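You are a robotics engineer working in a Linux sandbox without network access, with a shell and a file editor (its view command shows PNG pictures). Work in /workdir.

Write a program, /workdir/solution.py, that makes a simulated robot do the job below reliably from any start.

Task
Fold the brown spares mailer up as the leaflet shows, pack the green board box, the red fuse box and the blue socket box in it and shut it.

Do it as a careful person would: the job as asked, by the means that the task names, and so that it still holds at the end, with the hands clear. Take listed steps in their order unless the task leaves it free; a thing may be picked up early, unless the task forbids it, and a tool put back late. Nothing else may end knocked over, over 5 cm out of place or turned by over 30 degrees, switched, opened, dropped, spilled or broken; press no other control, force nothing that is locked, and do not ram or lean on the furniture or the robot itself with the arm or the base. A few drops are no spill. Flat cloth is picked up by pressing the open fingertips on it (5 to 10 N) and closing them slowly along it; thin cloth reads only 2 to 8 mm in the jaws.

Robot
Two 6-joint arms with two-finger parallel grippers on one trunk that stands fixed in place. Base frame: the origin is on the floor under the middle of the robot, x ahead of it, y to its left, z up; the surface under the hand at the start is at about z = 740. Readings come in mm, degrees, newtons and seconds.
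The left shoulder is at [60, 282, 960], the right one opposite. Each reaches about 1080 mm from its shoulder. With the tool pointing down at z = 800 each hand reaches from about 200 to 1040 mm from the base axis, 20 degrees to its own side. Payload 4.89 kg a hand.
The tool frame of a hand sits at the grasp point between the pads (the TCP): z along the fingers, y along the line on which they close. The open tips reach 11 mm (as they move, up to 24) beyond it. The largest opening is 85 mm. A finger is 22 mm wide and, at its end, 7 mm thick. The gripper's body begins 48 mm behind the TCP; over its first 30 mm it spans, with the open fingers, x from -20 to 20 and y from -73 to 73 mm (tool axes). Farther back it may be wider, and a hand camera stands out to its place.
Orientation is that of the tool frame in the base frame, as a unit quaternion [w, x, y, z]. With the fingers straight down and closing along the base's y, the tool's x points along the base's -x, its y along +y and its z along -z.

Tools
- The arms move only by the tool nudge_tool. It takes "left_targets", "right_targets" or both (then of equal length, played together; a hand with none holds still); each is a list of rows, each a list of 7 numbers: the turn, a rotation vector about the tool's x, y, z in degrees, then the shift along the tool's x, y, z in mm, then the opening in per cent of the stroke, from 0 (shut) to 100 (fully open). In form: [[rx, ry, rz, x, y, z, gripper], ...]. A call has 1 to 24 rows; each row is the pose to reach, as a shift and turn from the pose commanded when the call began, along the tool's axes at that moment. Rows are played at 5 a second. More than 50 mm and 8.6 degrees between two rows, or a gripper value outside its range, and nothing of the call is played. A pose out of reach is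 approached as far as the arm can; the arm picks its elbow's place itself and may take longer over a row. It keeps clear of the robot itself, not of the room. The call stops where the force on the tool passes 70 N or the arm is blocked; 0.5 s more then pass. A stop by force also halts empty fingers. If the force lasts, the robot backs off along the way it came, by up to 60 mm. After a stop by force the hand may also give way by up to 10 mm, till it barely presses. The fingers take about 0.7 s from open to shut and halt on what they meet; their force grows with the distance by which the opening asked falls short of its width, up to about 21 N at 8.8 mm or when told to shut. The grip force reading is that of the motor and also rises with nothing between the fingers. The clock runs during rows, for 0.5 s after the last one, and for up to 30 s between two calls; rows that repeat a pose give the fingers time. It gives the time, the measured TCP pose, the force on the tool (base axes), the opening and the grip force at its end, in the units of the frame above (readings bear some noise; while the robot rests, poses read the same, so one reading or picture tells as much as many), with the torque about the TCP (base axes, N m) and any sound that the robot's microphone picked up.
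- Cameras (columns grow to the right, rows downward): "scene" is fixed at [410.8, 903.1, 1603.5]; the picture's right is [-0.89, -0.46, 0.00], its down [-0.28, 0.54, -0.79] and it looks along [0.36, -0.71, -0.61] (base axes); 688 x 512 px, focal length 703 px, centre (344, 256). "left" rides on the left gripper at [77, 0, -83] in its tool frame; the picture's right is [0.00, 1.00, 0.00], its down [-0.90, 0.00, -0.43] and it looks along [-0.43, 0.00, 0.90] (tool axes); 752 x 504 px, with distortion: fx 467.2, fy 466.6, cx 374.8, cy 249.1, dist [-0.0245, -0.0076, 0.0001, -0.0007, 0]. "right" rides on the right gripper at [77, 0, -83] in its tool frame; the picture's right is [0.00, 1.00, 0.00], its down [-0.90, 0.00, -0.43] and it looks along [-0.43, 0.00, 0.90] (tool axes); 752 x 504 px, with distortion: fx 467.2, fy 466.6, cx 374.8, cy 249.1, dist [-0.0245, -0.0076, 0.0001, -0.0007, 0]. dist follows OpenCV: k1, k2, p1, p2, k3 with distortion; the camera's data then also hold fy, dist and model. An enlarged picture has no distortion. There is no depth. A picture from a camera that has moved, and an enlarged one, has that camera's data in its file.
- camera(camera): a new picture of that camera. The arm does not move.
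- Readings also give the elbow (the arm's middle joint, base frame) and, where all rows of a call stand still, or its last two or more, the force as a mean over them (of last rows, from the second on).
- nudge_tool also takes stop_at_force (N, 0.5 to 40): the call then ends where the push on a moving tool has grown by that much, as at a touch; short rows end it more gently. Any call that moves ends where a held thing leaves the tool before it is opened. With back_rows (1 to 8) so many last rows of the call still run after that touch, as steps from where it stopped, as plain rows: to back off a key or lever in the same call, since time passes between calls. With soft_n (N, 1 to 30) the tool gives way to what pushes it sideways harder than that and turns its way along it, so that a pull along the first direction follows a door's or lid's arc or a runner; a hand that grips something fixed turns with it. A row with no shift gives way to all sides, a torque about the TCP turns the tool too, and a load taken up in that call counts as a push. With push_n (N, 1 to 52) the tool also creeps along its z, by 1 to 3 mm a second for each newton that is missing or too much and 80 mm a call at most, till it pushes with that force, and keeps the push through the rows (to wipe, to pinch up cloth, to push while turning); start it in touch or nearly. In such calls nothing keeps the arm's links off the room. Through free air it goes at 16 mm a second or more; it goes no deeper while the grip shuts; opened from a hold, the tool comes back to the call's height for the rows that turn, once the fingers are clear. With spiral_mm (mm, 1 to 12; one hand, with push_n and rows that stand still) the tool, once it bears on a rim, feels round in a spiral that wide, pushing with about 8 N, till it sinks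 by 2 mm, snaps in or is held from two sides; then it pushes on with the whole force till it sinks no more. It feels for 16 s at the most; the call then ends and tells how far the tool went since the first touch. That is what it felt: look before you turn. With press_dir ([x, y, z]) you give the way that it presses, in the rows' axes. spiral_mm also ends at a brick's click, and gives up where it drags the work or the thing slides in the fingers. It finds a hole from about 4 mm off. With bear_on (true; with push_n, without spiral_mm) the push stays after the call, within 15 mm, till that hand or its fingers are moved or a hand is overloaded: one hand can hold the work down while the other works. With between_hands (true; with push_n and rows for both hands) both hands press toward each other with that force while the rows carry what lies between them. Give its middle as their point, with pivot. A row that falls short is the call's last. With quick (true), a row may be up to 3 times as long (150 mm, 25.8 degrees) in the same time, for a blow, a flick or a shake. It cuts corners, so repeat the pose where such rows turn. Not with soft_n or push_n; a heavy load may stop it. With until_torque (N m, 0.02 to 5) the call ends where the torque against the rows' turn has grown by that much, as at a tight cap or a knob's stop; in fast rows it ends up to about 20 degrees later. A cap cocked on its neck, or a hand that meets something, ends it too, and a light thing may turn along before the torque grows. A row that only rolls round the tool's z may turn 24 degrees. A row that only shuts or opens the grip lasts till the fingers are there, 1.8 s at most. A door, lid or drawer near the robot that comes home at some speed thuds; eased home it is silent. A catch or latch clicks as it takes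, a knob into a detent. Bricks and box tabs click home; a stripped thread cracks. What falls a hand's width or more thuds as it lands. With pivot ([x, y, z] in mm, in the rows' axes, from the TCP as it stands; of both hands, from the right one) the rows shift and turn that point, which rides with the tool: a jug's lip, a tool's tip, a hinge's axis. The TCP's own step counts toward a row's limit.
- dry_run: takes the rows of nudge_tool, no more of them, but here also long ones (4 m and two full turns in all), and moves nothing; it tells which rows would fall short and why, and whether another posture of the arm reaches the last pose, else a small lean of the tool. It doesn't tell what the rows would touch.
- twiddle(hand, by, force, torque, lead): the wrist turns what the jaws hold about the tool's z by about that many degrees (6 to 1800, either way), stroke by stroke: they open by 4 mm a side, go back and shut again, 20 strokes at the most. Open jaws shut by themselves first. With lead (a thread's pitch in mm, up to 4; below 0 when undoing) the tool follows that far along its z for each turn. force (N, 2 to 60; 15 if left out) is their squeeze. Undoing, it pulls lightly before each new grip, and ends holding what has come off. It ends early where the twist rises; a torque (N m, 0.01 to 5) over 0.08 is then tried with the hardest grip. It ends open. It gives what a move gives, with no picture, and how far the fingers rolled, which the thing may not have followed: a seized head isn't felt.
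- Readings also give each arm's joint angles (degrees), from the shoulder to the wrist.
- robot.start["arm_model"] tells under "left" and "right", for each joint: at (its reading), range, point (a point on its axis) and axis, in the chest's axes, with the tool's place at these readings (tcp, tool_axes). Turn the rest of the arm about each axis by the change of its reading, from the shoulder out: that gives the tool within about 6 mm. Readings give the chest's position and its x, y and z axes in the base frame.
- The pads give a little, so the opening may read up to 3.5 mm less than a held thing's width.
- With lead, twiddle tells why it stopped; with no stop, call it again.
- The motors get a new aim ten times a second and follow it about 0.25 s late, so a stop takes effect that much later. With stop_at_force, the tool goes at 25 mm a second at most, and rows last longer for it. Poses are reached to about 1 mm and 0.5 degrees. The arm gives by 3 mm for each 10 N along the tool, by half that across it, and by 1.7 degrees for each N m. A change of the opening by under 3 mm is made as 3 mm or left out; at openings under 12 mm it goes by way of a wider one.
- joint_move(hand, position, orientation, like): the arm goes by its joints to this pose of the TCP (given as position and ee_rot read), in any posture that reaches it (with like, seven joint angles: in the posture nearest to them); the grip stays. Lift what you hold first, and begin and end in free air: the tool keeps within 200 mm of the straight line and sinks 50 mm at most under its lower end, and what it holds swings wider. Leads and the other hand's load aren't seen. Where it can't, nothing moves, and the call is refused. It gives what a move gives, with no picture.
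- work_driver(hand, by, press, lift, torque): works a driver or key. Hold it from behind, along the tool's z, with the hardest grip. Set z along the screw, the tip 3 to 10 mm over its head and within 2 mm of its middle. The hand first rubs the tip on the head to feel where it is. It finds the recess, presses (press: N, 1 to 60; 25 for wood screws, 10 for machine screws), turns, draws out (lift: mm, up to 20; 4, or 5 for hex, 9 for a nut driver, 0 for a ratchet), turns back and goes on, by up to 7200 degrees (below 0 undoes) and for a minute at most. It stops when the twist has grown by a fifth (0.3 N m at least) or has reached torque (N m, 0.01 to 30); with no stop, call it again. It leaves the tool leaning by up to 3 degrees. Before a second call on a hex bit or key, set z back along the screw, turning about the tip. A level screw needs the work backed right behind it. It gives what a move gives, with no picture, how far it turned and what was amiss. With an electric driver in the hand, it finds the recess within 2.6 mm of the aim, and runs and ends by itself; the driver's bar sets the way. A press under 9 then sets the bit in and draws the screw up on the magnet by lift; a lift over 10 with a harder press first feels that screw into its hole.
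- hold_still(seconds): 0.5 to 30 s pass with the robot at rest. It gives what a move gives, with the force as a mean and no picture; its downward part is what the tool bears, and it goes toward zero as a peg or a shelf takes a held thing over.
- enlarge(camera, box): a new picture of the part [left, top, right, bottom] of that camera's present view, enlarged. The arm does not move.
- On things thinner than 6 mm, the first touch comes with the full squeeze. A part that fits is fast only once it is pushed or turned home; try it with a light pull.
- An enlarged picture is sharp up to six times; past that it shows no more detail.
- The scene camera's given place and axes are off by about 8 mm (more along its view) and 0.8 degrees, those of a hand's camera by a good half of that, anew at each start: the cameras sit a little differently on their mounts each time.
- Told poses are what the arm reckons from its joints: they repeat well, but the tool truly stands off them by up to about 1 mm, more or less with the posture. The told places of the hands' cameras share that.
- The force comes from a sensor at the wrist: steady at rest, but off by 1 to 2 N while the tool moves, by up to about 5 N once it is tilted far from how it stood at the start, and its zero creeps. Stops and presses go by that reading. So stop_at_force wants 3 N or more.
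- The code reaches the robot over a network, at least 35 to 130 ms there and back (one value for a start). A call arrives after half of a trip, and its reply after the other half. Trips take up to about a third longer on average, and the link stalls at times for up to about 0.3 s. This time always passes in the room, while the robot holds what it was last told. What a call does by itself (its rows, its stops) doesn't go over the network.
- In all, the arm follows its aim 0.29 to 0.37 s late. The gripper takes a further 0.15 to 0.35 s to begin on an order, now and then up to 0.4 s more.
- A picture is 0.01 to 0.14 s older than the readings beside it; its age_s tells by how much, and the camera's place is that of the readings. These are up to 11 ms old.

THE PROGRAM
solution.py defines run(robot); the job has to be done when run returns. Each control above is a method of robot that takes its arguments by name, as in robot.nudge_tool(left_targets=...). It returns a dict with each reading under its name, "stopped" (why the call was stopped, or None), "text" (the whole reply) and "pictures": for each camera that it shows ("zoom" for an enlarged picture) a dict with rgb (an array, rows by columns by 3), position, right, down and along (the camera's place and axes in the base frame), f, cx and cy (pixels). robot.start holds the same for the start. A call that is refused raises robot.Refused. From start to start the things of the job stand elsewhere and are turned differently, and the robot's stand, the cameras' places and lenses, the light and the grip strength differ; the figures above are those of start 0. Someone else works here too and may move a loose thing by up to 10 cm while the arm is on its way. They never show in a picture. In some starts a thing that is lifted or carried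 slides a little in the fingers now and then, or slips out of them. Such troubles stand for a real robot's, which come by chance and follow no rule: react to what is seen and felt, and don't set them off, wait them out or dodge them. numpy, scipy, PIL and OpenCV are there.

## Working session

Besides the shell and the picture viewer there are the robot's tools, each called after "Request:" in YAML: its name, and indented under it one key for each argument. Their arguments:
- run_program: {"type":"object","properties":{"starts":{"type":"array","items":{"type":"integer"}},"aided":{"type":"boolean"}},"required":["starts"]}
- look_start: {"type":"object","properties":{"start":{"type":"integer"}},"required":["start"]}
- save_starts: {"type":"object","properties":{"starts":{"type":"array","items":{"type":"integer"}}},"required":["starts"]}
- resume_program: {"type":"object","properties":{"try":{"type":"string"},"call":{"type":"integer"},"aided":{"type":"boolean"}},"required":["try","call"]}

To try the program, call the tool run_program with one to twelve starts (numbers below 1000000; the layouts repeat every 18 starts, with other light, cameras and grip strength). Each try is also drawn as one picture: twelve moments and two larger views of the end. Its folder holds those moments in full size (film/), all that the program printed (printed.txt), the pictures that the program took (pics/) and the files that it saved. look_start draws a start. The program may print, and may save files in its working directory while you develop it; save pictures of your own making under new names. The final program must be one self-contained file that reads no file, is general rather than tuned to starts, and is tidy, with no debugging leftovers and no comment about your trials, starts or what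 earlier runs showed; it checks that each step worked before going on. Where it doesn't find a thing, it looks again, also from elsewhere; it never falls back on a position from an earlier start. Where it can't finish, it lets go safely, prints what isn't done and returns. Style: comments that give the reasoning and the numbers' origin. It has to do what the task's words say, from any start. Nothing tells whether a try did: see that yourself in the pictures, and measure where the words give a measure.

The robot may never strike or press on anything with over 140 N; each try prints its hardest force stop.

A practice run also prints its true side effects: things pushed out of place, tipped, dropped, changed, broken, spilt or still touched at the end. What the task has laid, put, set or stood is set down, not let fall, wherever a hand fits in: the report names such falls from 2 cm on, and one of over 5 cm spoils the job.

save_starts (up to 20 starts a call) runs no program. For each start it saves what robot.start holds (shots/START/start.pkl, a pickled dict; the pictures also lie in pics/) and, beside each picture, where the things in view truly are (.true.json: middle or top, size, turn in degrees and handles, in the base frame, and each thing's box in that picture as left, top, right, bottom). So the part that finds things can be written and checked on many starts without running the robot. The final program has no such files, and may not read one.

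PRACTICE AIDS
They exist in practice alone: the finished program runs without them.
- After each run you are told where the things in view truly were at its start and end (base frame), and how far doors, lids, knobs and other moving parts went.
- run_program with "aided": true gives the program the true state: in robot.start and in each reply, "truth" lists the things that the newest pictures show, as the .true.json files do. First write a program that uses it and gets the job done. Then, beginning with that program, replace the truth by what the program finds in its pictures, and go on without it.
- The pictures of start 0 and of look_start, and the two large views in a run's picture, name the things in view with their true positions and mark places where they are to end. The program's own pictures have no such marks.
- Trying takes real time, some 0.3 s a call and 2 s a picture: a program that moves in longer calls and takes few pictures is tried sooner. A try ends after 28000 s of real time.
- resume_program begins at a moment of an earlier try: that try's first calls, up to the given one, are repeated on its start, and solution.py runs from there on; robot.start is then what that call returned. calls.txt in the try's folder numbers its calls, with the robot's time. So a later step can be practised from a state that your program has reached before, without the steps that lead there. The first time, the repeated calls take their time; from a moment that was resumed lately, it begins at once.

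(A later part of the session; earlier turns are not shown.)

```bash
cd /workdir; cat dev/p4_job.py
```

```text
# ------------------------------------------------------------------- the job

ROBOT = Frame(0, 0, -90)             # the robot's own place, with Y ahead as in the mailer's frame
ARM_BASE = {-1: np.array([60, 420]), 1: np.array([60, -420])}
EASY_REACH = 840                     # from there; a hand pointing down gets to about 900 mm
CARRY = 26                           # a carried box clears a lying one (16 mm) and no more

# Where each box goes, the side it is gripped across (along X) and how far the hand leans to
# the front to pass the lid.  All stay clear of where the wings and the tuck come down.
Slot = namedtuple("Slot", "x y span tilt")
SLOTS = {GREEN: Slot(-38, 0, 46, 6), RED: Slot(36, -25, 50, 0), BLUE: Slot(36, 20, 55, 14)}
Grip = namedtuple("Grip", "side turn span tilt")

LID_HINGE = np.array([20, 55, WALL_TOP])    # where the right hand works on it, beside the front wall's notch


def grip_pose(frame, grip):
    """Jaws across the frame's X with the tips' lower corner 4 mm over the box's foot."""
    return frame.pose((0, 10 * sind(grip.tilt), 4 + 11 * sind(grip.tilt)),
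                      (0, sind(grip.tilt), -cosd(grip.tilt)), FRONT, grip.span)


def viewpoint(frame, side, bearing=90, pitch=42, distance=420, target=(0, 20, 50)):
    """Hand pose whose camera sees the target from that bearing (0 is the front) and that
    far off the vertical.  The camera is tilted by 25.5 degrees on the hand; 5 degrees
    more keep the target clear of the fingers at the picture's bottom."""
    out = np.array([side * sind(bearing), -cosd(bearing), 0])
    tilt = pitch + 5 - 25.5
    axes = frame.pose(target, -out * sind(tilt) + np.multiply(DOWN, cosd(tilt)), out).axes
    camera = frame.world(target + distance * (out * sind(pitch) - np.multiply(DOWN, cosd(pitch))))
    return Pose(camera - axes @ (77, 0, -83), axes, OPEN)


def resting(side):
    """Out of the other hand's way."""
    return ROBOT.pose((side * 400, 520, 290), DOWN, FRONT, OPEN)


def stages(first, last, step):
    """From first to last, both included, in steps of about that size."""
    return np.linspace(first, last, max(2, round(abs(last - first) / step) + 1))


def distance_to(outline, point):
    return -cv2.pointPolygonTest(np.array(outline, np.float32), tuple(map(float, point[:2])), True)


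def lid_finger(frame, side, x, y, z):
    """A shut hand that leans far out to its side, to get under the lid."""
    return frame.pose((side * x, y, z), lean(side, 55))


def flap_push(angle, radius, gap):
    """Fingertip place behind a flap: (along its flat position, toward where it folds).
    The leaning tip, 22 by 13 mm, covers 11 mm of the one way and 5 mm of the other."""
    behind = np.array([sind(angle), -cosd(angle)])
    return radius * np.array([cosd(angle), sind(angle)]) + behind * (CARD / 2 + gap + abs(behind) @ (5, 11))


class Job:
    def __init__(self, robot):
        self.hands = Hands(robot)
        self.move = self.hands.move
        self.box = None              # the mailer's frame
        self.angles = {}             # its creases; flat where not named
        self.edge = None             # the bench's front edge
        self.station = None          # where it is being worked on
        self.home = None             # where it is to be shut
        self.places = {}             # each item's frame when last seen
        self.lifter = -1             # the side whose hand lifts the lid

    # ---------------------------------------------------------------- looking

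    def views(self, poses):
        self.move({side: [pose] for side, pose in poses.items()})
        return [self.hands.view(side) for side in poses]

    def rest(self):
        """Hands out of each other's way, and wrists in the middle of their range."""
        self.move({side: [resting(side)] for side in SIDES})

    def survey_views(self, ahead, aside):
        return self.views({s: ROBOT.pose((s * aside, ahead, 330), DOWN, FRONT, OPEN) for s in SIDES})

    def survey(self):
        """Finds the blank and the bench's edge.  Seen from the front and from both sides,
        the blank's known outline also tells how the cameras truly sit on the hands."""
        mounts = list(self.hands.mounts.values())
        for ahead, aside in ((600, 200), (540, 160), (640, 300)):
            for mount in mounts:
                mount[:] = 0
            views = self.survey_views(ahead, aside)
            box, _, fit = find_mailer(views, {}, mounts=mounts)
            if fit < 0.7:
                continue
            x, y, _ = ROBOT.local(box.world((0, BALANCE_Y, 0)))
            for bearing in (90, 35):
                views += self.views({s: viewpoint(ROBOT, s, bearing, target=(x, min(y, 760), 50)) for s in SIDES})
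            self.box, _, fit = find_mailer(views, {}, box, mounts=mounts)
            self.edge = find_bench_edge(views, self.box.world((0, BALANCE_Y, 0)))
            if fit > 0.85 and self.edge:
                break
        else:
            raise GiveUp("the flat mailer or the bench's edge is not to be found")

        # Both arms work best straight ahead, and no nearer than 580 mm.
        def awkwardness(frame):
            return abs(frame.y) + 3 * max(0, 580 - math.hypot(frame.x, frame.y))
        self.station = min((self.edge.moved(x, 15) for x in range(-600, 600, 10)), key=awkwardness)
        # Wings and lid take all the reach of both arms, so for them the mailer must stand square
        # to the robot; on a bench that stands askew its corners then need more room to the edge.
        askew = abs(wrap(self.edge.yaw - ROBOT.yaw))
        self.home = Frame(*self.station.moved(0, 55 + 1.4 * askew).origin[:2], ROBOT.yaw)

    def look(self, loose=()):
        """Measures the mailer's place and the loose creases.  From the sides, front and
        back wall stand out against the bench; ears and wings mostly against other card."""
        walls = [name for name in loose if name in ("front", "back", "lid")]
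        flaps = [name for name in loose if name not in ("front", "back")]
        for bearing, distance in ((90, 420), (65, 480), (40, 480)):
            views = self.views({s: viewpoint(self.station, s, bearing, distance=distance) for s in SIDES})
            for guess in (self.box, None):
                box, angles, fit = find_mailer(views, self.angles, guess, walls)
                if fit > 0.7:
                    angles.update({name: flap_angle(views, box, angles, name) for name in flaps})
                    self.box, self.angles = box, angles
                    return views
        raise GiveUp("the mailer is not to be found in the shape that it should have")

    def achieve(self, what, step, loose, done, tries=3):
        """Does a step and looks at the result, until that is good."""
        for _ in range(tries):
            try:
                step()
            except Blocked:
                self.hands.let_go()
            self.look(loose)
            if done():
                return
        raise GiveUp(what)

    # ------------------------------------------------- the blank to the edge

    def drag_frames(self):
        """The blank's way: first to the edge, and only there round, clear of what stands behind.
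        On the spot the tips would slip on it; it turns easily while it slides, in small circles."""
        start, end = (f.world((0, BALANCE_Y, 0)) for f in (self.box, self.station))
        swing = wrap(self.station.yaw - self.box.yaw)
        laps = 1 + int(abs(swing) / 25)
        way = [(*(start + (end - start) * part)[:2], self.box.yaw) for part in stages(0, 1, 0.1)]
        for phase in stages(0, 360 * laps, 30):
            middle = self.station.world((15 * sind(phase), BALANCE_Y + 15 - 15 * cosd(phase), 0))
            way.append((*middle[:2], self.box.yaw + swing * phase / (360 * laps)))
        return [Frame(*middle).moved(0, -BALANCE_Y) for middle in way]

    def drag_blank(self):
        """Card grips a fingertip better than it does the bench, so two tips steer it."""
        frames = self.drag_frames()
        middle = self.box.world((0, BALANCE_Y, 0))
        side = -1 if middle[1] + self.station.y > 60 else 1
        # The tips stand 50 mm from their middle, and both need bench under them.
        middle += self.edge.axes[:, 1] * max(0, 62 - self.edge.local(middle)[1])
        spot = self.box.local(middle)[:2]
        # The blank follows only two thirds of the tips' turn, so they turn the more.
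        # Halfway through, the wrist stands as it does when at rest.
        halfway = (frames[0].yaw + frames[-1].yaw) / 2

        def tips(frame, height):
            heading = ROBOT.yaw + 1.4 * (frame.yaw - halfway)
            return Frame(*frame.moved(*spot).origin[:2], heading).pose((0, 0, height), DOWN, FRONT, OPEN)

        watch = viewpoint(ROBOT, -side, 60, distance=520, target=ROBOT.local(middle))
        self.rest()
        self.move({side: [tips(self.box, 200), tips(self.box, 25)], -side: [watch]})
        self.move({side: [tips(self.box, 0)]}, step=3, touch=5)
        # Had someone moved the blank meanwhile, this way could lead it off the bench.
        pinned, _, fit = find_mailer([self.hands.view(-side)], {}, self.box)
        self.move({-side: [resting(-side)]})
        if fit > 0.5 and np.linalg.norm(pinned.origin - self.box.origin) < 15:
            self.move({side: [tips(self.box, -3)]}, step=3)
            self.move({side: [tips(frame, -3) for frame in frames]}, step=10)
            self.box = self.station
        self.move({side: [raised(self.hands.aims[side], 200), resting(side)]})

    def at_station(self):
        x, y, _ = self.station.local(self.box.origin)
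        return abs(x) < 25 and abs(y) < 5 and abs(wrap(self.box.yaw - self.station.yaw)) < 2

    def place_blank(self):
        self.achieve("the blank does not slide to the bench's edge", self.drag_blank, (), self.at_station, tries=7)
        self.clear_bench(fetch=True)

    # ------------------------------------------------------- front and back

    def press(self, side, x, y, z):
        """A shut hand that leans out to its side; aimed below the card it presses with about 30 N."""
        return self.box.pose((side * x, y, z), lean(side, 45))

    def fold_back(self):
        """The lid serves as the back wall's lever."""
        lifter, holder = self.lifter, -self.lifter

        def under(x, y, z):
            return lid_finger(self.box, lifter, x, y, z)

        def behind(angle, x=None):
            x = x or np.interp(angle, (20, 70), (60, 40))
            return under(x, WALL_Y + 190 * cosd(angle), CARD / 2 + 190 * sind(angle))

        def swing(first, last):
            self.move({lifter: [behind(angle) for angle in stages(first, last, 5)]})

        if self.angles.get("back", 0) < 15:
            # Pressing the overhanging front tips the tuck up, and a finger slips under it.
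            self.move({holder: [self.press(holder, 25, -100, z) for z in (60, 15)],
                       lifter: [under(120, 249, 120), under(110, 249, 14)]})
            self.move({holder: [self.press(holder, 25, -100, -13)]}, step=4)
            self.move({lifter: [under(60, 249, 14)]}, step=10)
            self.move({holder: [self.press(holder, 25, -100, 25)]}, step=5)
            # Held down close to it, the back crease is the one that breaks.
            self.move({holder: [self.press(holder, 10, 5, 30)]})
            self.move({holder: [self.press(holder, 10, 5, -6)]}, step=5)
            swing(10, 70)
            swing(70, 25)
            self.move({holder: [self.press(holder, 10, 5, 25)]})
        else:
            self.move({lifter: [raised(behind(25, 200), 120), behind(8, 200), behind(8)]})
        # The lid now sweeps over the floor, so the other hand holds a side panel.  At 145
        # degrees the ears lie on the side panels; from there the wall springs back to about 80.
        self.move({holder: [self.press(holder, 150, 5, 25)]})
        self.move({holder: [self.press(holder, 150, 5, -8)]}, step=5)
        swing(25, 145)
        self.hands.wait(12)
        swing(145, 65)
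        self.move({lifter: [under(200, 170, 200), under(220, -40, 240)],
                   holder: [self.press(holder, 150, 5, 40), self.press(holder, 200, -40, 160)]})
        self.angles["back"] = 80

    def fold_front(self):
        """The wall overhangs the bench, so a fingertip gets under it."""
        pusher, holder = -1, 1

        def swung(swing, y, z, x=15):
            # The place is that of the tip's upper corner; the tip measures 22 by 13 mm.
            heading = turn((0, 0, pusher), swing)
            corner = heading @ (pusher * 6.5, 11 * cosd(45), 11 * sind(45))
            return self.box.pose((pusher * x, y, z) - corner, heading @ (0, 1, -1), heading @ FRONT)

        # The wrist swings out to its side as far as it must to clear the robot's body.
        swing = next((swing for swing in (0, 15, 30) if self.hands.reaches(
            pusher, [swung(swing, -140, 100, 120), swung(swing, -150, -22)])), 40)
        push = partial(swung, swing)

        def behind(angle):
            return push(-WALL_Y - 48 * cosd(angle) - CARD / 2 * sind(angle),
                        48 * sind(angle) + CARD / 2 * (1 - cosd(angle)))

        self.move({holder: [self.press(holder, 130, -5, 130), self.press(holder, 20, 5, 40)],
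                   pusher: [push(-140, 100, 120), push(-140, -12)]})
        self.move({holder: [self.press(holder, 20, 5, -8)]}, step=5)
        # 140 degrees is as far as the wall goes before its ears meet the side panels.
        self.move({pusher: [push(-105, -12)] + [behind(angle) for angle in stages(0, 140, 10)]}, step=10)
        self.hands.wait(9)
        self.move({pusher: [behind(angle) for angle in stages(140, 60, 10)] + [push(-120, 80)]}, step=10)
        self.move({holder: [self.press(holder, 20, 5, 100), self.press(holder, 130, -30, 180)],
                   pusher: [push(-130, 140, 100)]})
        self.angles["front"] = 80

    def raise_walls(self):
        self.achieve("the back wall does not stay up", self.fold_back, ["back"],
                     lambda: self.angles["back"] > 72)
        self.achieve("the front wall does not stay up", self.fold_front, ["back", "front"],
                     lambda: self.angles["front"] > 72)

    # ------------------------------------------------------------------ ears

    def fold_ear(self, side, end):
        """Sweeps the back (end 1) or front (end -1) ear in.  The front wall is held upright."""
        wall, tilt = (self.angles["back"], 58) if end > 0 else (90, 50)

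        def behind(angle, gap=0, radius=None, out=0, up=0):
            radius = radius or np.interp(angle, (40, 80, 140), (35, 30, 40))
            height = np.interp(angle, (0, 100), (28, 22))
            x, inward = flap_push(angle, radius, gap)
            # At the back the wrist swings forward, to pass under the lid's wing.
            bearing = np.interp(angle, (40, 110), (0, 20 if end > 0 else 0))
            heading = turn((0, 0, -side), bearing)
< truncated lines 290-534 >
... eased = jaws(self.hands.aims[side], grip.span + 8)
        self.move({side: [eased] * 4 + [backed(eased, 30)]}, step=10)
        return True

    def free_room(self):
        """A function that tells how far a box would lie from all that is going to be swept:
        by the blank on its way, by the hands at the side walls and by the one under the lid."""
        # The flat blank (224 mm to each side, 276 to the back) with a finger's room round it.
        zones = [rectangle(-280, 280, -120, 100), rectangle(-215, 215, 100, 160), rectangle(-150, 150, 100, 285),
                 rectangle(0, self.lifter * 250, 220, 280)]
        if not self.angles:
            zones += [self.station.local(corners(slab))[:len(slab.outline), :2]
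                      for frame in self.drag_frames() for slab in mailer_slabs(frame, {})]
        half = 900
        free = np.ones((2 * half, 2 * half), np.uint8)
        for zone in zones:
            cv2.fillPoly(free, [np.round(np.add(zone, half)).astype(np.int32)], 0)
        distances = cv2.distanceTransform(free, cv2.DIST_L2, 5)

        def room(item, frame):
            slabs = item_slabs(item, frame)
            points = self.station.local(placed(slabs, *outline_points(slabs, 10)[:2]))
            return sample(distances, points[None, :, :2] + half).min()
        return room

    def rake(self, item):
        """Draws a box that no grip gets at nearer, with a fingertip on its top.  Leaning
        straight away from the arm, the hand reaches some 50 mm farther than in a grip."""
        side, frame = self.side_for(self.places[item]), self.outward(self.places[item])

        def tip(y, height):
            # The place is that of the tip's lower corner, 11 mm off its middle.
            return frame.pose((0, y + 11 * cosd(45), item.size[2] + height + 11 * sind(45)), (0, 1, -1))

        # As near the box's middle as can be; its edge is 17 mm from there at the least.
        start = next((y for y in (0, -6, -12) if self.hands.reaches(
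            side, [resting(side), backed(tip(y, 15), 100), tip(y, 15), tip(y, -5)])), None)
        if start is None:
            raise GiveUp(f"the {item.name} is out of reach")
        hover = backed(tip(start, 15), 100)
        self.rest()
        self.move({side: [self.beside(side, hover, 170), hover, tip(start, 15)]})
        if self.move({side: [tip(start, -5)]}, step=3, touch=5):
            self.move({side: [tip(start, -2), tip(start - 70, -2)]}, step=6)
        self.move({side: [raised(self.hands.aims[side], 40), self.beside(side, hover, 170), resting(side)]})
        self.search(*self.places)

    def park(self, item):
        """Moves a box to the nearest free place that is in easy reach.  One try."""
        # Beyond 40 degrees the hand's camera would touch the bench.
        grip = next(self.grips(item, item.size[:2], (0, 20, 30, 40)), None)
        if grip is None:
            self.rake(item)
            return
        side, place, room = grip.side, self.places[item], self.free_room()
        others = [frame.origin for other, frame in self.places.items() if other != item]
        # Not much farther out than it lay or the hands work anyway: the bench may end there.
        farthest = max(380, abs(self.station.local(place.origin)[0]))
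        spots = [self.station.world((side * x, y, 0)) for x in stages(200, farthest, 10) for y in stages(60, 390, 10)]
        spots.sort(key=lambda spot: np.linalg.norm(spot - place.origin))
        spot = next((spot for spot in spots if np.linalg.norm(spot[:2] - ARM_BASE[side]) < EASY_REACH
                     and all(np.linalg.norm(spot - other) > 95 for other in others)
                     and room(item, Frame(*spot[:2], place.yaw)) > 30), None)
        if spot is None:
            raise GiveUp(f"there is no room to put the {item.name} aside")
        frame = self.pick(item, grip)
        if frame:
            start, end = grip_pose(frame, grip), grip_pose(Frame(*spot[:2], frame.yaw), grip)
            self.carry(grip, [raised(start, CARRY), raised(end, CARRY)], step=15)
            if not self.set_down(grip, end):
                self.carry(grip, [raised(end, CARRY), raised(start, CARRY)], step=15)
                self.set_down(grip, start)
                raise GiveUp(f"there is no bench where the {item.name} was to go")
            self.move({side: [backed(self.hands.aims[side], 80), resting(side)]})
            self.places[item] = Frame(*spot[:2], frame.yaw - grip.turn)

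    def clear_bench(self, fetch=False):
        """Puts aside boxes that lie in the way and, with fetch, brings in those that lie far out."""
        self.search(*ITEMS)

        def in_the_way(item):
            return self.free_room()(item, self.places[item]) < 12

        def crowding(side):
            self.lifter = side
            return sum(map(in_the_way, ITEMS))

        lifters = [side for side in SIDES
                   if self.hands.reaches(side, [lid_finger(self.station, side, 130, 255, z) for z in (130, 10)])]
        self.lifter = min(lifters or SIDES, key=crowding)
        for item in sorted(ITEMS, key=lambda item: self.station.local(self.places[item].origin)[1]):
            for _ in range(6):
                if not in_the_way(item) and (not fetch or self.packing_grip(item)):
                    break
                try:
                    self.park(item)
                except Blocked:
                    self.hands.let_go()
                    self.search(item)
            else:
                raise GiveUp(f"the {item.name} cannot be put aside")

    def stow(self, item, grip, frame):
        """Carries the box low up to the mailer, lifts it over the side wall and sets it on the floor."""
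        side, slot = grip.side, SLOTS[item]
        flat = grip_pose(self.box.moved(slot.x, slot.y), grip)
        # The hand is too wide to stand upright near a side wall, so it leans toward the
        # middle and sets the box on its edge; from there that tips flat by a few mm.
        tip = turn(self.box.axes[:, 1], -math.copysign(14, slot.x))
        foot = self.box.world((slot.x, slot.y, 0))
        rise = CARD + grip.span / 2 * sind(14)
        down = Pose(foot + tip @ (flat.tcp - foot) + (0, 0, rise), tip @ flat.axes, grip.span)
        lifted = raised(grip_pose(frame, grip), CARRY)
        outside = grip_pose(self.box.moved(side * 190, -30), grip)
        self.carry(grip, [lifted], step=10)
        self.carry(grip, [self.beside(side, lifted, lifted.tcp[2] - BENCH_Z), raised(outside, CARRY)])
        # 78 mm lifts the box's foot 14 mm over the wall's top.
        self.carry(grip, [raised(outside, 78), raised(grip_pose(self.box.moved(slot.x, -15), grip), 78),
                          raised(down, 55), raised(down, 40)], step=40)
        if not self.set_down(grip, down):
            raise Blocked(f"the {item.name} does not touch down")
        self.move({side: [raised(self.hands.aims[side], 50), raised(outside, 150), resting(side)]})

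    def lies_inside(self, item):
        """Whether the box's colour shows between the mailer's walls, however it has come to lie."""
        self.rest()
        above = self.box.pose((0, 10, 270), DOWN, FRONT, OPEN)
        self.move({1: [raised(above, 20), above]})
        view = self.hands.view(1)
        self.move({1: [raised(above, 20), resting(1)]})
        x, y = np.meshgrid(np.arange(-85, 85), np.arange(-52, 52))
        share, _ = view.plan(view.share(item.colour), self.box.world(np.dstack([x, y, np.full(x.shape, 20)])))
        # In square mm; the smallest face of the smallest box has 544.
        return np.count_nonzero(share > 0.5) > 250

    def slide(self, side, end):
        """Pinches that side wall and slides the mailer to another place, turning it late."""
        start, swing = self.box, wrap(end.yaw - self.box.yaw)

        def pinch(part, width=0):
            middle = start.origin + (end.origin - start.origin) * min(2 * part, 1)
            return Frame(*middle[:2], start.yaw + swing * part).pose((side * 89.6, -8, 40), DOWN, FRONT, width)

        self.move({side: [backed(pinch(0, 35), 200), backed(pinch(0, 35), 35)]})
        self.move({side: [pinch(0, 35)] + [pinch(0)] * 4}, step=10)
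        self.move({side: [pinch(part) for part in stages(0, 1, 0.05)]}, step=5)
        self.release(side)
        self.box = self.station = end

    def try_packing(self, item):
        """One go at a box; True if it then lies in the mailer."""
        side = self.side_for(self.places[item])
        x, y, _ = self.box.local(self.places[item].origin)
        try:
            if abs(x) < 175 and y < 190:
                # So near the walls or the lid, the box leaves no room for the hand.
                self.slide(-side, self.box.moved(x - side * 200, 0))
            elif grip := self.packing_grip(item):
                frame = self.pick(item, grip)
                if frame is None:
                    return False
                self.stow(item, grip, frame)
            else:
                self.park(item)
                return False
        except Blocked:
            self.hands.let_go()
        self.look()
        if self.lies_inside(item):
            return True
        self.search(item)
        return False

    def pack(self):
        for item in ITEMS:
            if not any(self.try_packing(item) for _ in range(8)):
                raise GiveUp(f"the {item.name} does not get into the mailer")
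            del self.places[item]

    # --------------------------------------------------------------- the lid

    def tuck_pinch(self, side, angle=0, width=0):
        """Pinch on the tuck of the upright lid, with the tuck bent forward by that angle."""
        outward = np.array([0, -sind(angle), cosd(angle)])
        return self.box.pose((side * 25, 55, WALL_TOP + LID_LENGTH) + 14 * outward, -outward, (side, 0, 0), width)

    def pinch_tuck(self, side):
        around = self.tuck_pinch(side, 0, 50)
        self.move({side: [backed(around, 90), backed(around, 50)]})
        self.move({side: [around] + [self.tuck_pinch(side)] * 4}, step=15)

    def fold_wing(self, side):
        def behind(angle, gap=0, radius=38, out=0, up=0):
            x, inward = flap_push(angle, radius, gap)
            return self.box.pose((side * (WING_X + x + out), 55 - inward, 122 + up), lean(side, 58))

        self.move({side: [behind(0, 14, out=100, up=80)]})
        self.pinch_tuck(-side)
        self.move({side: [behind(0, 14, out=35, up=10), behind(0, 14)]})
        # Folded almost flat, the wing stays a little past square and so clears the side wall.
        self.move({side: [behind(angle) for angle in stages(0, 165, 10)]}, step=10)
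        self.hands.wait(8)
        self.move({side: [behind(angle, radius=40) for angle in stages(165, 70, 15)]
                   + [behind(70, radius=45, out=70, up=30)]}, step=12)
        self.release(-side)
        self.angles["wing", side] = 95

    def at_home(self):
        return np.linalg.norm(self.box.origin - self.home.origin) < 45 and abs(wrap(self.box.yaw - self.home.yaw)) < 12

    def turn_wings_in(self):
        if not self.at_home():
            side = 1 if self.box.yaw < self.home.yaw else -1
            self.achieve("the mailer does not slide to where it can be shut",
                         lambda: self.slide(side, self.home), (), self.at_home)
        for side in (1, -1):
            self.achieve("a wing does not stay in", lambda: self.fold_wing(side), [("wing", side)],
                         lambda: self.angles["wing", side] > 85)

    def on_lid(self, angle, width=75, tilt=0):
        """Open jaws whose back fingertip lies on the lid, 62 mm from its hinge."""
        swing = turn(RIGHT, tilt)
        tip = LID_HINGE + turn(RIGHT, angle) @ (0, CARD / 2, 62) + swing @ (0, -width / 2, 0)
        return self.box.pose(tip, swing @ DOWN, RIGHT, width)

    def press_lid(self):
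        """Holds the lid down, with the tuck about on the floor, till its creases have set."""
        self.move({1: [raised(self.on_lid(90), -5)]}, step=2)
        self.hands.wait(10)
        self.move({1: [raised(self.on_lid(90), 15)]}, step=3)
        self.move({1: [raised(self.on_lid(90), 150)]})

    def lower_lid(self):
        """The right hand bends the tuck and steers it in; the left holds the mailer down."""
        def on_wall(height):
            return self.box.pose((-99, 0, WALL_TOP - 1 + height), lean(-1, 25), (-1, 0, 0), 70)

        def astride(front, height, width):
            return self.box.pose((LID_HINGE[0], front + width / 2, height), DOWN, RIGHT, width)

        def vee(angle):
            # The jaws straddle the ridge: the front tip holds the tuck at 114 degrees, 35 mm
            # from its crease, the back tip lies on the lid.  From 38 degrees on they turn with it.
            lid = min(angle, 38)
            ridge = LID_LENGTH * np.array([-sind(lid), cosd(lid)])
            tuck = lid + 114
            front, height = ridge + (-35 * sind(tuck) - CARD / 2 * cosd(tuck), 35 * cosd(tuck) - CARD / 2 * sind(tuck))
            back = ridge[0] + (max(ridge[1] - height, 0) * sind(lid) + CARD / 2) / cosd(lid)
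            swing = turn(RIGHT, angle - lid)
            return self.box.pose(LID_HINGE + swing @ (0, (front + back) / 2, height), swing @ DOWN, RIGHT, back - front)

        self.move({-1: [on_wall(60), on_wall(8)]})
        self.move({-1: [on_wall(-8)]}, step=3)
        # The tuck is bent only to a right angle: its springing back keeps the lid shut.
        self.pinch_tuck(1)
        self.move({1: [self.tuck_pinch(1, angle) for angle in stages(5, 90, 5)]})
        self.hands.wait(3)
        eased = self.tuck_pinch(1, 55, 25)
        self.move({1: [self.tuck_pinch(1, 90, 25)] * 3 + [eased, backed(eased, 70),
                       astride(15, 260, 60), astride(20, 215, 60)]})
        self.move({1: [astride(20, 190, 55), astride(17, 175, 52), astride(17, 163, 48), astride(19, 152, 42)]}, step=6)
        for angle in (10, 20, 30, 40, 48, 54, 58, 62, 67):
            self.move({1: [vee(angle - 3), vee(angle)]}, step=5)
        # The tuck's edge is behind the front wall now, so the front finger can leave it.
        for pose in (self.on_lid(68, 48, 15), self.on_lid(70, 60), self.on_lid(78), self.on_lid(86), self.on_lid(90)):
            self.move({1: [pose] * 2}, step=4)
        self.press_lid()
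        self.move({-1: [on_wall(150)]})
        self.angles.update(lid=90, tuck=90)

    def shut(self):
        def press_again():
            self.move({1: [raised(self.on_lid(90), 150), raised(self.on_lid(90), 30)]})
            self.press_lid()

        def is_shut():
            return self.angles["lid"] > 86

        # A lid that stands open by more than 20 degrees has its tuck on the front wall, not behind it.
        self.achieve("the tuck does not go in", self.lower_lid, ["lid"], lambda: self.angles["lid"] > 70, tries=1)
        if not is_shut():
            self.achieve("the lid does not stay shut", press_again, ["lid"], is_shut, tries=2)
```

```bash
cd /workdir; sed -n 280,540p dev/p4_job.py
```

```text
        """Sweeps the back (end 1) or front (end -1) ear in.  The front wall is held upright."""
        wall, tilt = (self.angles["back"], 58) if end > 0 else (90, 50)

        def behind(angle, gap=0, radius=None, out=0, up=0):
            radius = radius or np.interp(angle, (40, 80, 140), (35, 30, 40))
            height = np.interp(angle, (0, 100), (28, 22))
            x, inward = flap_push(angle, radius, gap)
            # At the back the wrist swings forward, to pass under the lid's wing.
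            bearing = np.interp(angle, (40, 110), (0, 20 if end > 0 else 0))
            heading = turn((0, 0, -side), bearing)
            return self.box.pose((side * (EAR_X + x + out), end * (WALL_Y + height * cosd(wall) - inward * sind(wall)),
                                  CARD / 2 + height * sind(wall) + inward * cosd(wall) + up),
                                 heading @ lean(side, tilt), heading @ FRONT)

        self.move({side: [behind(0, 14, out=70, up=60), behind(0, 14, out=35, up=10), behind(0, 14)]})
        self.move({side: [behind(angle) for angle in stages(0, 155, 10)]}, step=10)
        self.hands.wait(5)
        self.move({side: [behind(angle, radius=40) for angle in stages(155, 70, 15)]
                   + [behind(70, radius=45, out=50, up=30)]}, step=12)
        self.angles["back ear" if end > 0 else "front ear", side] = 88

    def fold_ears(self, side):
        """The other hand pinches the front wall.  That also lets it set the mailer where
        the side panels' front corners overhang the bench well."""
        holder = -side

        def pinch(y, width):
            return self.box.pose((holder * 25, y, 25), lean(holder, 30), (holder, 0, 0), width)

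        around = -WALL_Y - 25 * cosd(self.angles["front"])
        self.move({holder: [backed(pinch(around, 50), 90), pinch(around, 50)]})
        self.move({holder: [pinch(-WALL_Y, 0)] * 5}, step=5)
        self.fold_ear(side, 1)
        self.fold_ear(side, -1)
        self.box = self.station.moved(self.station.local(self.box.origin)[0], -5)
        self.move({holder: [pinch(-WALL_Y, 0)]}, step=3)
        self.move({holder: [pinch(-WALL_Y, 50)] * 3 + [pinch(around, 50), backed(pinch(around, 50), 100)],
                   side: [raised(self.hands.aims[side], 80)]})

    def turn_ears_in(self):
        for side in (1, -1):
            ears = [("front ear", side), ("back ear", side)]
            self.achieve("the ears do not stay in", lambda: self.fold_ears(side), ["back", "front", *ears],
                         lambda: all(self.angles[ear] > 70 for ear in ears))

    # ------------------------------------------------------------ side walls

    def ear_pinch(self, side, height, width=0):
        """Pinch over the gap between a side's ears, with the pads' middle (18.5 mm behind the
        tips) at that height.  The hand leans to the front to pass the lid's wing."""
        along = np.array([0, sind(35), -cosd(35)])
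        return self.box.pose((side * EAR_X, 0, height) + 18.5 * along, along, FRONT, width)

    def hold_ears(self, side):
        """Pinching both ears of a side and drawing them down pulls front and back wall upright.
        Leaning out, these would lift the other side's ears against the wall to be rolled over
        them; past upright, the back wall would bring the lid's wing into that wall's way.  The
        back ear stays with the pads, 51 mm from its wall's crease, and so gains 1.12 degrees
        a mm; the front one slips toward them and gains a good half of that."""
        start = 46
        around = self.ear_pinch(side, start, 40)
        self.move({side: [backed(around, 90), backed(around, 50)]})
        self.move({side: [around] + [jaws(around, 0)] * 4}, step=15)
        if not CARD - 2 < self.hands.pose(side).width < 3 * CARD:
            return False

        def drawn():
            return top - self.hands.pose(side).tcp[2]

        # The arm gives before the ears slip between the pads, so the hand's own way counts.
        top, depth = self.hands.pose(side).tcp[2], 0
        wanted = min((88 - self.angles["front"]) / 0.62, (86 - self.angles["back"]) / 1.12)
        while drawn() < wanted - 1 and depth < wanted + 18:
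            depth += max(2, 0.6 * (wanted - drawn()))
            self.move({side: [self.ear_pinch(side, start - depth)]}, step=2)
        self.move({side: [self.ear_pinch(side, start - drawn() - 6)]}, step=3)
        self.box = self.box.moved(0, 4)             # the slanting pull carries the mailer back
        return True

    def wall_pinch(self, side, height, width=0):
        return self.box.pose((side * 89.6, -8, height), DOWN, FRONT, width)

    def roll_side(self, side):
        """Lifts the side panel, rolls it over the ears and ends pinching the double wall."""
        def inner_tip(x, y, z, tilt=45, width=0):
            # The place is that of the inner finger's tip.
            outward = np.array([side * cosd(tilt), 0, -sind(tilt)])
            return self.box.pose((side * x, y, z) + outward * width / 2, lean(side, tilt), FRONT, width)

        def lifting(angle, first_tilt):
            # The panel must swing as one, else the inner crease breaks first.  Up to 45 degrees
            # its end (129 mm out) rides on the finger's back, 30 mm behind the tip and 13 mm
            # off its middle; then the tip pushes, 99 mm out.
            tilt = np.interp(angle, (0, 20), (first_tilt, 45))
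            if angle <= 45:
                radius, gap, shift = 129, CARD / 2, 30 * lean(1, tilt) + 13 * lean(1, tilt - 90)
            else:
                radius, gap, shift = 99, CARD / 2 + np.interp(angle, (45, 70), (13, 6)), 0
            return inner_tip(*shift + np.array([SIDE_X + radius * cosd(angle) + gap * sind(angle),
                                                np.interp(angle, (30, 80), (-47, -8)),
                                                CARD / 2 + radius * sind(angle) - gap * cosd(angle)]), tilt)

        def has_room(tilt):
            poses = [backed(lifting(0, tilt), 90)] + [lifting(angle, tilt) for angle in (0, 10, 20)]
            return self.hands.reaches(side, [raised(pose, -15) for pose in poses])

        # The finger enters under the corner that overhangs the bench; more steeply
        # where the wrist would else meet the robot's body.
        steepness = next(filter(has_room, (45, 36)), 30)
        entry = raised(lifting(0, steepness), -8)
        self.move({side: [raised(backed(entry, 90), 60)]})
        self.move({side: [backed(entry, 90), entry]}, step=20)
        self.move({side: [lifting(angle, steepness) for angle in stages(0, 90, 5)]}, step=15)
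        # The jaws open into a V, and the inner finger rolls the panel over till it lies level.
        roll = ((88, 100, 35, 20), (78, 97, 25, 40), (68, 90, 15, 50), (61, 80, 12, 50), (62, 68, 12, 46))
        self.move({side: [inner_tip(x, -8, z, tilt, width) for x, z, tilt, width in roll]}, step=6)
        # On the way down, the outer finger keeps the outer wall (its face is at 94.5 mm) upright.
        # Leaning out, that would let the panel lever over the ears and bend at the wrong crease.
        for x, z, tilt in ((63, 66, 12), (63, 56, 10), (62, 44, 5), (62, 30, 0), (62, 16, 0)):
            self.move({side: [inner_tip(x, -8, z, tilt, 33)] * 2}, step=5)
        # Here the outer of the two top creases is bent most.  Once that has set, the inner
        # one is the stronger spring and presses the tabs down.
        self.hands.wait(10)
        self.hands.heard = ""
        for x, z, width in ((71, 16, 25), (79, 18, 17)):
            self.move({side: [inner_tip(x, -8, z, 0, width)] * 2}, step=5)
        self.angles.update({("outer", side): 90, ("top", side): 81, ("inner", side): 99})

    def click_in(self, side):
        """Drawing the shut pinch down the double wall drives its two tabs into their slots.
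        Where the ears hold the inner wall back by friction, each new grip gains a little."""
        for _ in range(12):
            self.move({side: [self.wall_pinch(side, 22)] * 4}, step=2)
            self.move({side: [self.wall_pinch(side, 2), self.wall_pinch(side, 11)]}, step=2)
            if self.hands.heard.count("click") >= 2:
                return
            self.move({side: [self.wall_pinch(side, 11, 25)] * 3 + [self.wall_pinch(side, 18, 17)]}, step=3)
        raise GiveUp(f"the {HAND[side]} wall's tabs do not click into their slots")

    def release(self, side):
        loose = jaws(self.hands.aims[side], 35)
        self.move({side: [loose] * 3 + [backed(loose, 100)]}, step=20)

    def lock_sides(self):
        if not self.hold_ears(1):
            self.release(1)
            self.look(["back", "front"])
            self.turn_ears_in()
            if not self.hold_ears(1):
                raise GiveUp("the ears do not come between the fingers")
        self.roll_side(-1)
        self.click_in(-1)
        self.release(1)
        # Eased for a moment, the pinch lets the back wall spring out to where the locked wall holds it.
        self.move({-1: [self.wall_pinch(-1, 18, 17)] * 4 + [self.wall_pinch(-1, 18)] * 4}, step=3)
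        self.roll_side(1)
        self.click_in(1)
        self.release(-1)
        # The floor needs bench under all of it before things are set on it.
        self.box = self.box.moved(0, 55)
        self.move({1: [self.wall_pinch(1, 11)]}, step=5)
        self.release(1)
        self.angles.update(front=90, back=90)
        self.look()

    # ------------------------------------------------------------- the boxes

    def search(self, *items):
        """Looks for these boxes all over the bench, from one place after another."""
        for ahead, aside in ((700, 340), (600, 200), (720, 130), (500, 340)):
            views = self.survey_views(ahead, aside)
            found = {item: place for item in items if (place := find_item(views, item))}
            self.places.update(found)
            items = [item for item in items if item not in found]
            if not items:
                return
        raise GiveUp(f"the {items[0].name} is not to be found")

    def side_for(self, place):
        return 1 if self.station.local(place.origin)[0] > 0 else -1

    def outward(self, place):
        """A frame on that place with Y pointing away from the arm that serves it."""
        x, y = place.origin[:2] - ARM_BASE[self.side_for(place)]
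        return Frame(place.x, place.y, math.degrees(math.atan2(y, x)) - 90)

    def grips(self, item, spans, tilts):
        """Grips across these sides of the box that the hand reaches and has room for."""
        place = self.places[item]
        side, outward = self.side_for(place), self.outward(place)
        others = [corners(*item_slabs(other, frame))[:4, :2] for other, frame in self.places.items() if other != item]
        for tilt in tilts:
            grips = [Grip(side, 90 * k, item.size[k % 2], tilt) for k in range(4) if item.size[k % 2] in spans]
            # Best with the camera toward the arm's base: leaning that way adds to the reach.
            for grip in sorted(grips, key=lambda g: abs(wrap(place.yaw + g.turn - outward.yaw)))[:len(spans)]:
                frame = place.moved(0, 0, grip.turn)
                fingers = frame.world([(s * (grip.span / 2 + 14), 0, 0) for s in SIDES])
                pose = grip_pose(frame, grip)
                way = [resting(side), backed(pose, 130), pose, raised(pose, 2 * CARRY)]
                if (all(distance_to(outline, finger) > 14 for outline in others for finger in fingers)
                        and self.hands.reaches(side, way)):
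                    yield grip

    def packing_grip(self, item):
        slot = SLOTS[item]
        return next(self.grips(item, [slot.span], [slot.tilt]), None)

    def beside(self, side, pose, height):
        """The pose shifted out to that side of the mailer, from where it is reached in a straight line."""
        x, y, _ = self.station.local(pose.tcp)
        return pose._replace(tcp=self.station.world((side * max(side * x, 290), y - 40, height)))

    def close_on(self, grip, pose):
        """Grips gently, as a light carton gives way at about 25 N.  The squeeze grows by 2 to 5 N
        for each mm that the jaws are asked to close past the box; their least step is 3 mm."""
        for past in (3.5, 6.6):
            self.move({grip.side: [jaws(pose, grip.span - past)] * 5})
            if self.hands.squeeze(grip.side) > 8:
                break
        return abs(self.hands.pose(grip.side).width - grip.span) < 5

    def pick(self, item, grip):
        """Takes the box after a last look from above.  Returns its frame in the grip, or
        None if it is not where it was or not in the jaws."""
        side, place = grip.side, self.places[item]
        hover = jaws(backed(grip_pose(place.moved(0, 0, grip.turn), grip), 110), OPEN)
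        self.rest()
        self.move({side: [self.beside(side, hover, 170), hover]})
        seen = find_item([self.hands.view(side)], item)
        if seen and np.linalg.norm(seen.origin - place.origin) < 20 and abs(wrap(seen.yaw - place.yaw, 180)) < 20:
            frame = Frame(seen.x, seen.y, place.yaw + wrap(seen.yaw - place.yaw, 180) + grip.turn)
            pose = grip_pose(frame, grip)
            around = jaws(pose, min(grip.span + 16, OPEN))
            self.move({side: [backed(around, 35)]})
            if not self.move({side: [around]}, step=5, touch=6) and self.close_on(grip, pose):
                return frame
            self.move({side: [jaws(self.hands.aims[side], around.width)] * 3 + [hover]}, step=15)
            seen = None
        self.move({side: [self.beside(side, hover, 170), resting(side)]})
        if seen:
            self.places[item] = seen
        else:
            self.search(item)
        return None

    def carry(self, grip, poses, step=25, touch=None):
        width = self.hands.aims[grip.side].width
        return self.move({grip.side: [jaws(pose, width) for pose in poses]}, step, touch, laden=True)

    def set_down(self, grip, pose):
        """Lowers the box toward that pose until it touches, and lets go."""
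        side = grip.side
        if not self.carry(grip, [raised(pose, -7)], step=3, touch=4):
            return False
        eased = jaws(self.hands.aims[side], grip.span + 8)
        self.move({side: [eased] * 4 + [backed(eased, 30)]}, step=10)
        return True

    def free_room(self):
        """A function that tells how far a box would lie from all that is going to be swept:
        by the blank on its way, by the hands at the side walls and by the one under the lid."""
```

```bash
cd /workdir; cat dev/p3_hands.py; cat dev/p5_run.py; cat dev/mk.sh; cat dev/dbg.py
```

```text
# -------------------------------------------------------------------- moving

class Blocked(Exception):
    """A move met something that it should not have."""


def between(a, b, part):
    swing = Rotation.from_matrix(a.axes.T @ b.axes).as_rotvec()
    return Pose(a.tcp + (b.tcp - a.tcp) * part, a.axes @ cv2.Rodrigues(swing * part)[0], b.width)


def apart(a, b):
    """Distance and angle between two poses."""
    return np.linalg.norm(b.tcp - a.tcp), math.degrees(Rotation.from_matrix(a.axes.T @ b.axes).magnitude())


def jaws(pose, width):
    """The same wrist pose with another opening."""
    return pose._replace(width=width)


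def backed(pose, distance):
    return pose._replace(tcp=pose.tcp - pose.axes[:, 2] * distance)


def raised(pose, height):
    return pose._replace(tcp=pose.tcp + (0, 0, height))


class Hands:
    """Moves the arms through absolute poses.  The robot wants each row relative to the
    pose last commanded, which in contact is not the one measured, so that is tracked."""

    def __init__(self, robot):
        self.robot = robot
        self.reply = robot.start
        self.aims = {side: self.pose(side) for side in SIDES}
        self.mounts = {side: np.zeros(6) for side in SIDES}
        self.heard = ""

    def pose(self, side):
        name = HAND[side]
        w, x, y, z = self.reply[name + "_ee_rot"]
        return Pose(np.array(self.reply[name + "_position"], float),
                    Rotation.from_quat([x, y, z, w]).as_matrix(),
                    min(max(self.reply[name + "_grip_width"], 0), OPEN))

    def squeeze(self, side):
        return self.reply[HAND[side] + "_finger_force"]

    def rows(self, side, poses):
        aim = self.aims[side]
        return [[*Rotation.from_matrix(aim.axes.T @ pose.axes).as_rotvec(degrees=True).tolist(),
                 *((pose.tcp - aim.tcp) @ aim.axes).tolist(), float(100 * pose.width / OPEN)]
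                for pose in poses]

    def divided(self, paths, step):
        """The paths cut into rows of at most step mm and 8 degrees, in time with each other."""
        tracks = {side: [self.aims[side]] for side in paths}
        for i in range(max(map(len, paths.values()))):
            legs = {side: (tracks[side][-1], path[min(i, len(path) - 1)]) for side, path in paths.items()}
            gaps = np.array([apart(*leg) for leg in legs.values()])
            count = max(1, math.ceil((gaps / (step, 8)).max() - 1e-6))
            for side, leg in legs.items():
                tracks[side] += [between(*leg, (k + 1) / count) for k in range(count)]
        return {side: track[1:] for side, track in tracks.items()}

    def move(self, paths, step=40, touch=None, laden=False):
        """Plays a list of poses for each side given.  With touch (N) it ends at a
        contact and returns whether there was one; else a contact raises Blocked."""
        tracks = self.divided(paths, step)
        options = {"stop_at_force": touch} if touch else {}
        while any(tracks.values()):
            played = {side: track[:24] for side, track in tracks.items()}
            self.reply = self.robot.nudge_tool(
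                **{HAND[side] + "_targets": self.rows(side, poses) for side, poses in played.items()}, **options)
            self.heard += " ".join(re.findall(r"heard:.*", self.reply["text"]))
            stopped = "a pose is out of reach" if "out of reach" in self.reply["text"] else self.reply["stopped"]
            if not stopped:
                self.aims.update({side: poses[-1] for side, poses in played.items()})
                tracks = {side: track[24:] for side, track in tracks.items()}
                continue
            # A stop makes both hands aim at where they are, so one that pressed lets up.
            intended, self.aims = self.aims, {s: jaws(self.pose(s), self.aims[s].width) for s in SIDES}
            if touch and "force" in stopped:
                return True
            if laden or "left the tool" not in stopped:
                raise Blocked(stopped)
            # Card that slides off a finger counts as a lost hold: carry on from the next row.
            lags = sum(np.array([np.dot(apart(self.aims[side], pose), (1, 2)) for pose in poses])
                       for side, poses in played.items())
            rest = min(int(np.argmin(lags)) + 1, len(lags) - 1)
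            tracks = self.divided({s: tracks[s][rest:] if s in tracks else [intended[s]] for s in SIDES}, 40)
        return False

    def reaches(self, side, poses):
        reply = self.robot.dry_run(**{HAND[side] + "_targets": self.rows(side, poses)})
        return "every row is in reach" in reply["text"]

    def wait(self, seconds):
        self.reply = self.robot.hold_still(seconds=seconds)

    def view(self, side):
        """A picture from that hand, which hangs in free air, where its aim can be checked."""
        pose = self.pose(side)
        if np.any(np.array(apart(pose, self.aims[side])) > (1.5, 0.7)):
            self.aims[side] = jaws(pose, self.aims[side].width)
        picture = self.robot.camera(camera=HAND[side])["pictures"][HAND[side]]
        return View(picture, pose, self.mounts[side])

    def let_go(self):
        """Opens the fingers a little and draws them back, whatever they were doing."""
        for side in SIDES:
            # Jaws that squeeze something wider than any card hold a box: that is set down first.
            if self.squeeze(side) > 3 and self.pose(side).width > max(30, self.aims[side].width + 1.5):
                with suppress(Blocked):
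                    self.move({side: [raised(self.aims[side], -100)]}, step=3, touch=4, laden=True)
            pose = self.pose(side)
            loose = jaws(pose, min(pose.width + 16, OPEN))
            if pose.tcp[2] < BENCH_Z + 240:
                with suppress(Blocked):
                    self.move({side: [loose] * 4 + [backed(loose, 80), raised(backed(loose, 80), 60)]}, step=15)


def run(robot):
    job = Job(robot)
    steps = [("finding the mailer", job.survey),
             ("making room", job.clear_bench),
             ("sliding it to the bench's edge", job.place_blank),
             ("raising front and back wall", job.raise_walls),
             ("turning the ears in", job.turn_ears_in),
             ("locking the side walls", job.lock_sides),
             ("packing the boxes", job.pack),
             ("turning the wings in", job.turn_wings_in),
             ("shutting the lid", job.shut)]
    for i, (_, step) in enumerate(steps):
        try:
            step()
        except (GiveUp, Blocked, robot.Refused) as trouble:
            with suppress(robot.Refused):
                job.hands.let_go()
            print(f"Stopped: {trouble}.  Not done:", ", ".join(name for name, _ in steps[i:]))
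            return
    print("The mailer is folded, packed and shut.")
#!/bin/bash
# mk.sh [final] ; env: FROM="RUN step" UNTIL=step OMIT="a b" EXTRA=file
cd /workdir/dev; cat p1_base.py p2_vision.py p3_hands.py p4_job.py p5_run.py > /workdir/solution.py
if [ "$1" != final ]; then
python3 - >> /workdir/solution.py <<P
import os,glob,base64,sys,re
f=os.environ.get('FROM','').split(); r=None
if f:
    d=glob.glob('/workdir/runs/%s*'%f[0])[0]; r=(f[1],base64.b64encode(open(d+'/state_%s.pkl'%f[1],'rb').read()).decode())
    print(os.path.basename(d),[l.strip() for l in open(d+'/log.txt') if l.startswith('===== '+f[1])],file=sys.stderr)
print('RESUME=%r; UNTIL=%r; OMIT=%r'%(r,os.environ.get('UNTIL'),os.environ.get('OMIT','').split()))
P
[ -n "$EXTRA" ] && cat $EXTRA >> /workdir/solution.py
cat dbg.py >> /workdir/solution.py
fi
python3 -m py_compile /workdir/solution.py


# ======================= practice harness
import pickle, base64, time, sys, traceback
np.set_printoptions(precision=1, suppress=True, linewidth=250)
LOG = open('log.txt', 'w')
def log(*a): print(*a, file=LOG, flush=True)
G = dict(job=None, n=0, T={}, live=set(), scene=None)
def short(n): return ''.join(w[0] for w in n.split()) if ' ' in n else n
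def tstate():
    T = G['T']; job = G['job']; m = T.get('brown spares mailer')
    if not m: return ''
    o = ''
    if job and job.box and 'brown spares mailer' in G['live']:
        c = job.box.local(m['centre']); o = 'M %.0f %.0f %.0f y%.1f t%.0f|' % (*c, wrap(m['yaw'] - job.box.yaw), m['tilt'])
    A = {n: t['now'] for n, t in sorted(T.items()) if 'now' in t and n in G['live']}; old = G.setdefault('A', {})
    ch = {n: a for n, a in A.items() if abs(a - old.get(n, 0)) > 1.9}; old.update(ch)
    for it in ITEMS:
        t = T.get(it.name)
        if t and it.name in G['live'] and job and job.box:
            if np.linalg.norm(np.subtract(t['centre'], old.setdefault(it.name, t['centre']))) > 1.5:
                old[it.name] = t['centre']; o += ' %s(%d %d %d y%d t%d) ' % (it.name[0].upper(), *job.box.local(t['centre']), wrap(t['yaw'] - job.box.yaw, 180), t['tilt'])
    return o + ' '.join('%s=%.0f' % (short(n), a) for n, a in ch.items())
class Proxy:
    def __init__(s, r): s._r = r; s.start = r.start; s.Refused = r.Refused; s.note(r.start)
    def note(s, r, add=False):
        t = r.get('truth')
        if t:
            if not add: G['live'] = set()
            for x in t:
                n = x['name'].replace('brown spares mailer ', ''); G['T'][n] = x; G['live'].add(n)
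    def __getattr__(s, name):
        f = getattr(s._r, name)
        def call(**kw):
            G['n'] += 1
            r = f(**kw); s.note(r, add=(name == 'camera' and G.get('last') == 'camera')); G['last'] = name
            fr = sys._getframe(1)
            while fr.f_back and fr.f_code.co_name in ('move', 'wait', 'view', 'views', 'swing', 'reaches', 'carry', '<listcomp>'): fr = fr.f_back
            tag = '%3d %s:%d' % (G['n'], fr.f_code.co_name[:12], fr.f_lineno)
            job = G['job']
            if name in ('nudge_tool', 'hold_still') and job:
                B = job.box or ROBOT; o = ''
                for h in HAND.values():
                    if name == 'hold_still' or h + '_targets' in kw or np.linalg.norm(r[h + '_wrist_force']) > 4:
                        q = r[h + '_ee_rot']; R = Rotation.from_quat([*q[1:], q[0]]).as_matrix(); w = r[h + '_grip_width']
                        o += '|%s %d %d %d F%d %d %d w%.1f g%.1f' % (h[0], *np.round(B.local(np.array(r[h + '_position']) + R[:, 2] * tip_reach(min(max(w, 0), 85)))), *np.round(np.array(r[h + '_wrist_force']) @ B.axes), w, r[h + '_finger_force'])
                extra = [l[:170] for l in r['text'].split('\n') if 'heard' in l or 'short' in l or 'reach' in l]
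                log(tag, o, '|', tstate(), *(['STOP', r['stopped'][:70]] if r['stopped'] else []), *extra)
            elif name == 'dry_run': log(tag, 'DRY', r.get('every row is in reach'), r['text'][:260].replace('\n', ' '))
            elif name == 'camera':
                G.setdefault('pics', []).append((G['n'], kw['camera'], job and {s_: job.hands.pose(s_).width for s_ in SIDES}, r.get('truth')))
            return r
        return call
_find_mailer, _find_item, _edge = find_mailer, find_item, find_bench_edge
def find_mailer(views, angles, guess=None, loose=(), mounts=(), **kw):
    t0 = time.time(); box, a, fit = _find_mailer(views, angles, guess, loose, mounts, **kw); m = G['T'].get('brown spares mailer')
    o = 'SEE fit %.2f' % fit
    if box:
        o += ' at %.0f %.0f %.1f' % (box.x, box.y, box.yaw)
        if m: o += ' err %s %.1f' % (box.local(m['centre'])[:2], wrap(m['yaw'] - box.yaw))
        o += ' ' + ' '.join('%s=%.0f' % (n, a[n]) for n in loose)
    if mounts: o += ' mounts %s %s' % tuple(mounts)
    log(o, '|', tstate().split('|')[-1], 't%.1f' % (time.time() - t0)); return box, a, fit
_flap = flap_angle
def flap_angle(views, frame, angles, name):
    a = _flap(views, frame, angles, name); n = name if name == 'lid' else '%s %s' % (HAND[name[1]], name[0].replace('wing', 'lid wing'))
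    log('FLAP', n, a, G['T'].get(n, {}).get('now'), n in G['live']); return a
def find_item(views, item, *a, **kw):
    g = _find_item(views, item, *a, **kw); t = G['T'].get(item.name)
    log('ITEM', item.name, g and '%.0f %.0f %.0f' % (g.x, g.y, g.yaw), t and (('err %s %.0f' % (g.local(t['centre']), wrap(t['yaw'] - g.yaw, 180)) if g else t['centre']), 'tilt', t['tilt'], item.name in G['live']))
    return g
def find_bench_edge(*a):
    e = _edge(*a); f = e[0] if isinstance(e, tuple) else e
    log('EDGE', f and '%.1f %.1f %.2f' % (f.x, f.y, f.yaw), e[1:] if isinstance(e, tuple) else ''); return e
def shot(half=230):
    job = G['job']; rb = job.hands.robot
    if not G['scene']: G['scene'] = rb.camera(camera='scene')['pictures']['scene']
    c = G['scene']; P = job.box.world((0, 30, 50)) - c['position']; z = P @ c['along']
    u, v, r = c['cx'] + c['f'] * (P @ c['right']) / z, c['cy'] + c['f'] * (P @ c['down']) / z, half * c['f'] / z
    rb.enlarge(camera='scene', box=[int(b) for b in (max(0, u - r), max(0, v - r * .74), min(688, u + r), min(512, v + r * .74))])
SKIP = ('hands', 'move')
def freeze(job):
    def enc(v):
        if isinstance(v, Frame): return ('F', v.x, v.y, v.yaw)
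        if isinstance(v, Item): return ('I', ITEMS.index(v))
        if isinstance(v, Pose): return ('P', v.tcp, v.axes, v.width)
        if isinstance(v, dict): return ('D', [(enc(k), enc(x)) for k, x in v.items()])
        if isinstance(v, list): return ('L', [enc(x) for x in v])
        return ('V', v)
    return pickle.dumps(enc(dict({k: v for k, v in vars(job).items() if k not in SKIP}, aims=job.hands.aims, mounts=job.hands.mounts, n=G['n'])))
def thaw(job, blob):
    def dec(v):
        k = v[0]
        return Frame(*v[1:]) if k == 'F' else ITEMS[v[1]] if k == 'I' else Pose(*v[1:]) if k == 'P' else {dec(a): dec(b) for a, b in v[1]} if k == 'D' else [dec(x) for x in v[1]] if k == 'L' else v[1]
    d = dec(pickle.loads(blob)); job.hands.aims = d.pop('aims'); job.hands.mounts = d.pop('mounts'); G['n'] = d.pop('n'); vars(job).update(d)
_Job, _run = Job, run
STEPS = ['survey', 'clear_bench', 'place_blank', 'raise_walls', 'turn_ears_in', 'lock_sides', 'pack', 'turn_wings_in', 'shut']
class Job(_Job):
    def __init__(s, robot):
        super().__init__(robot); G['job'] = s
        if RESUME: thaw(s, base64.b64decode(RESUME[1]))
def _wrap(name):
    f = getattr(_Job, name)
    def g(s, **kw):
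        if kw: return f(s, **kw)
        if RESUME and STEPS.index(name) < STEPS.index(RESUME[0]): return
        if UNTIL and STEPS.index(name) > STEPS.index(UNTIL): return
        if name in OMIT: return
        log('=====', name, 'after call', G['n']); open('state_%s.pkl' % name, 'wb').write(freeze(s))
        try: f(s)
        except Exception as e:
            log('FAILED', name, repr(e)); log(traceback.format_exc()[-900:]) if not isinstance(e, (GiveUp, Blocked)) else None
            if s.box: shot()
            raise
    return g
for _n in STEPS:
    if hasattr(_Job, _n): setattr(Job, _n, _wrap(_n))
def run(robot):
    try: _run(Proxy(robot))
    finally: pickle.dump(G.get('pics'), open('pics.pkl', 'wb')); log('END', G['n'])
```

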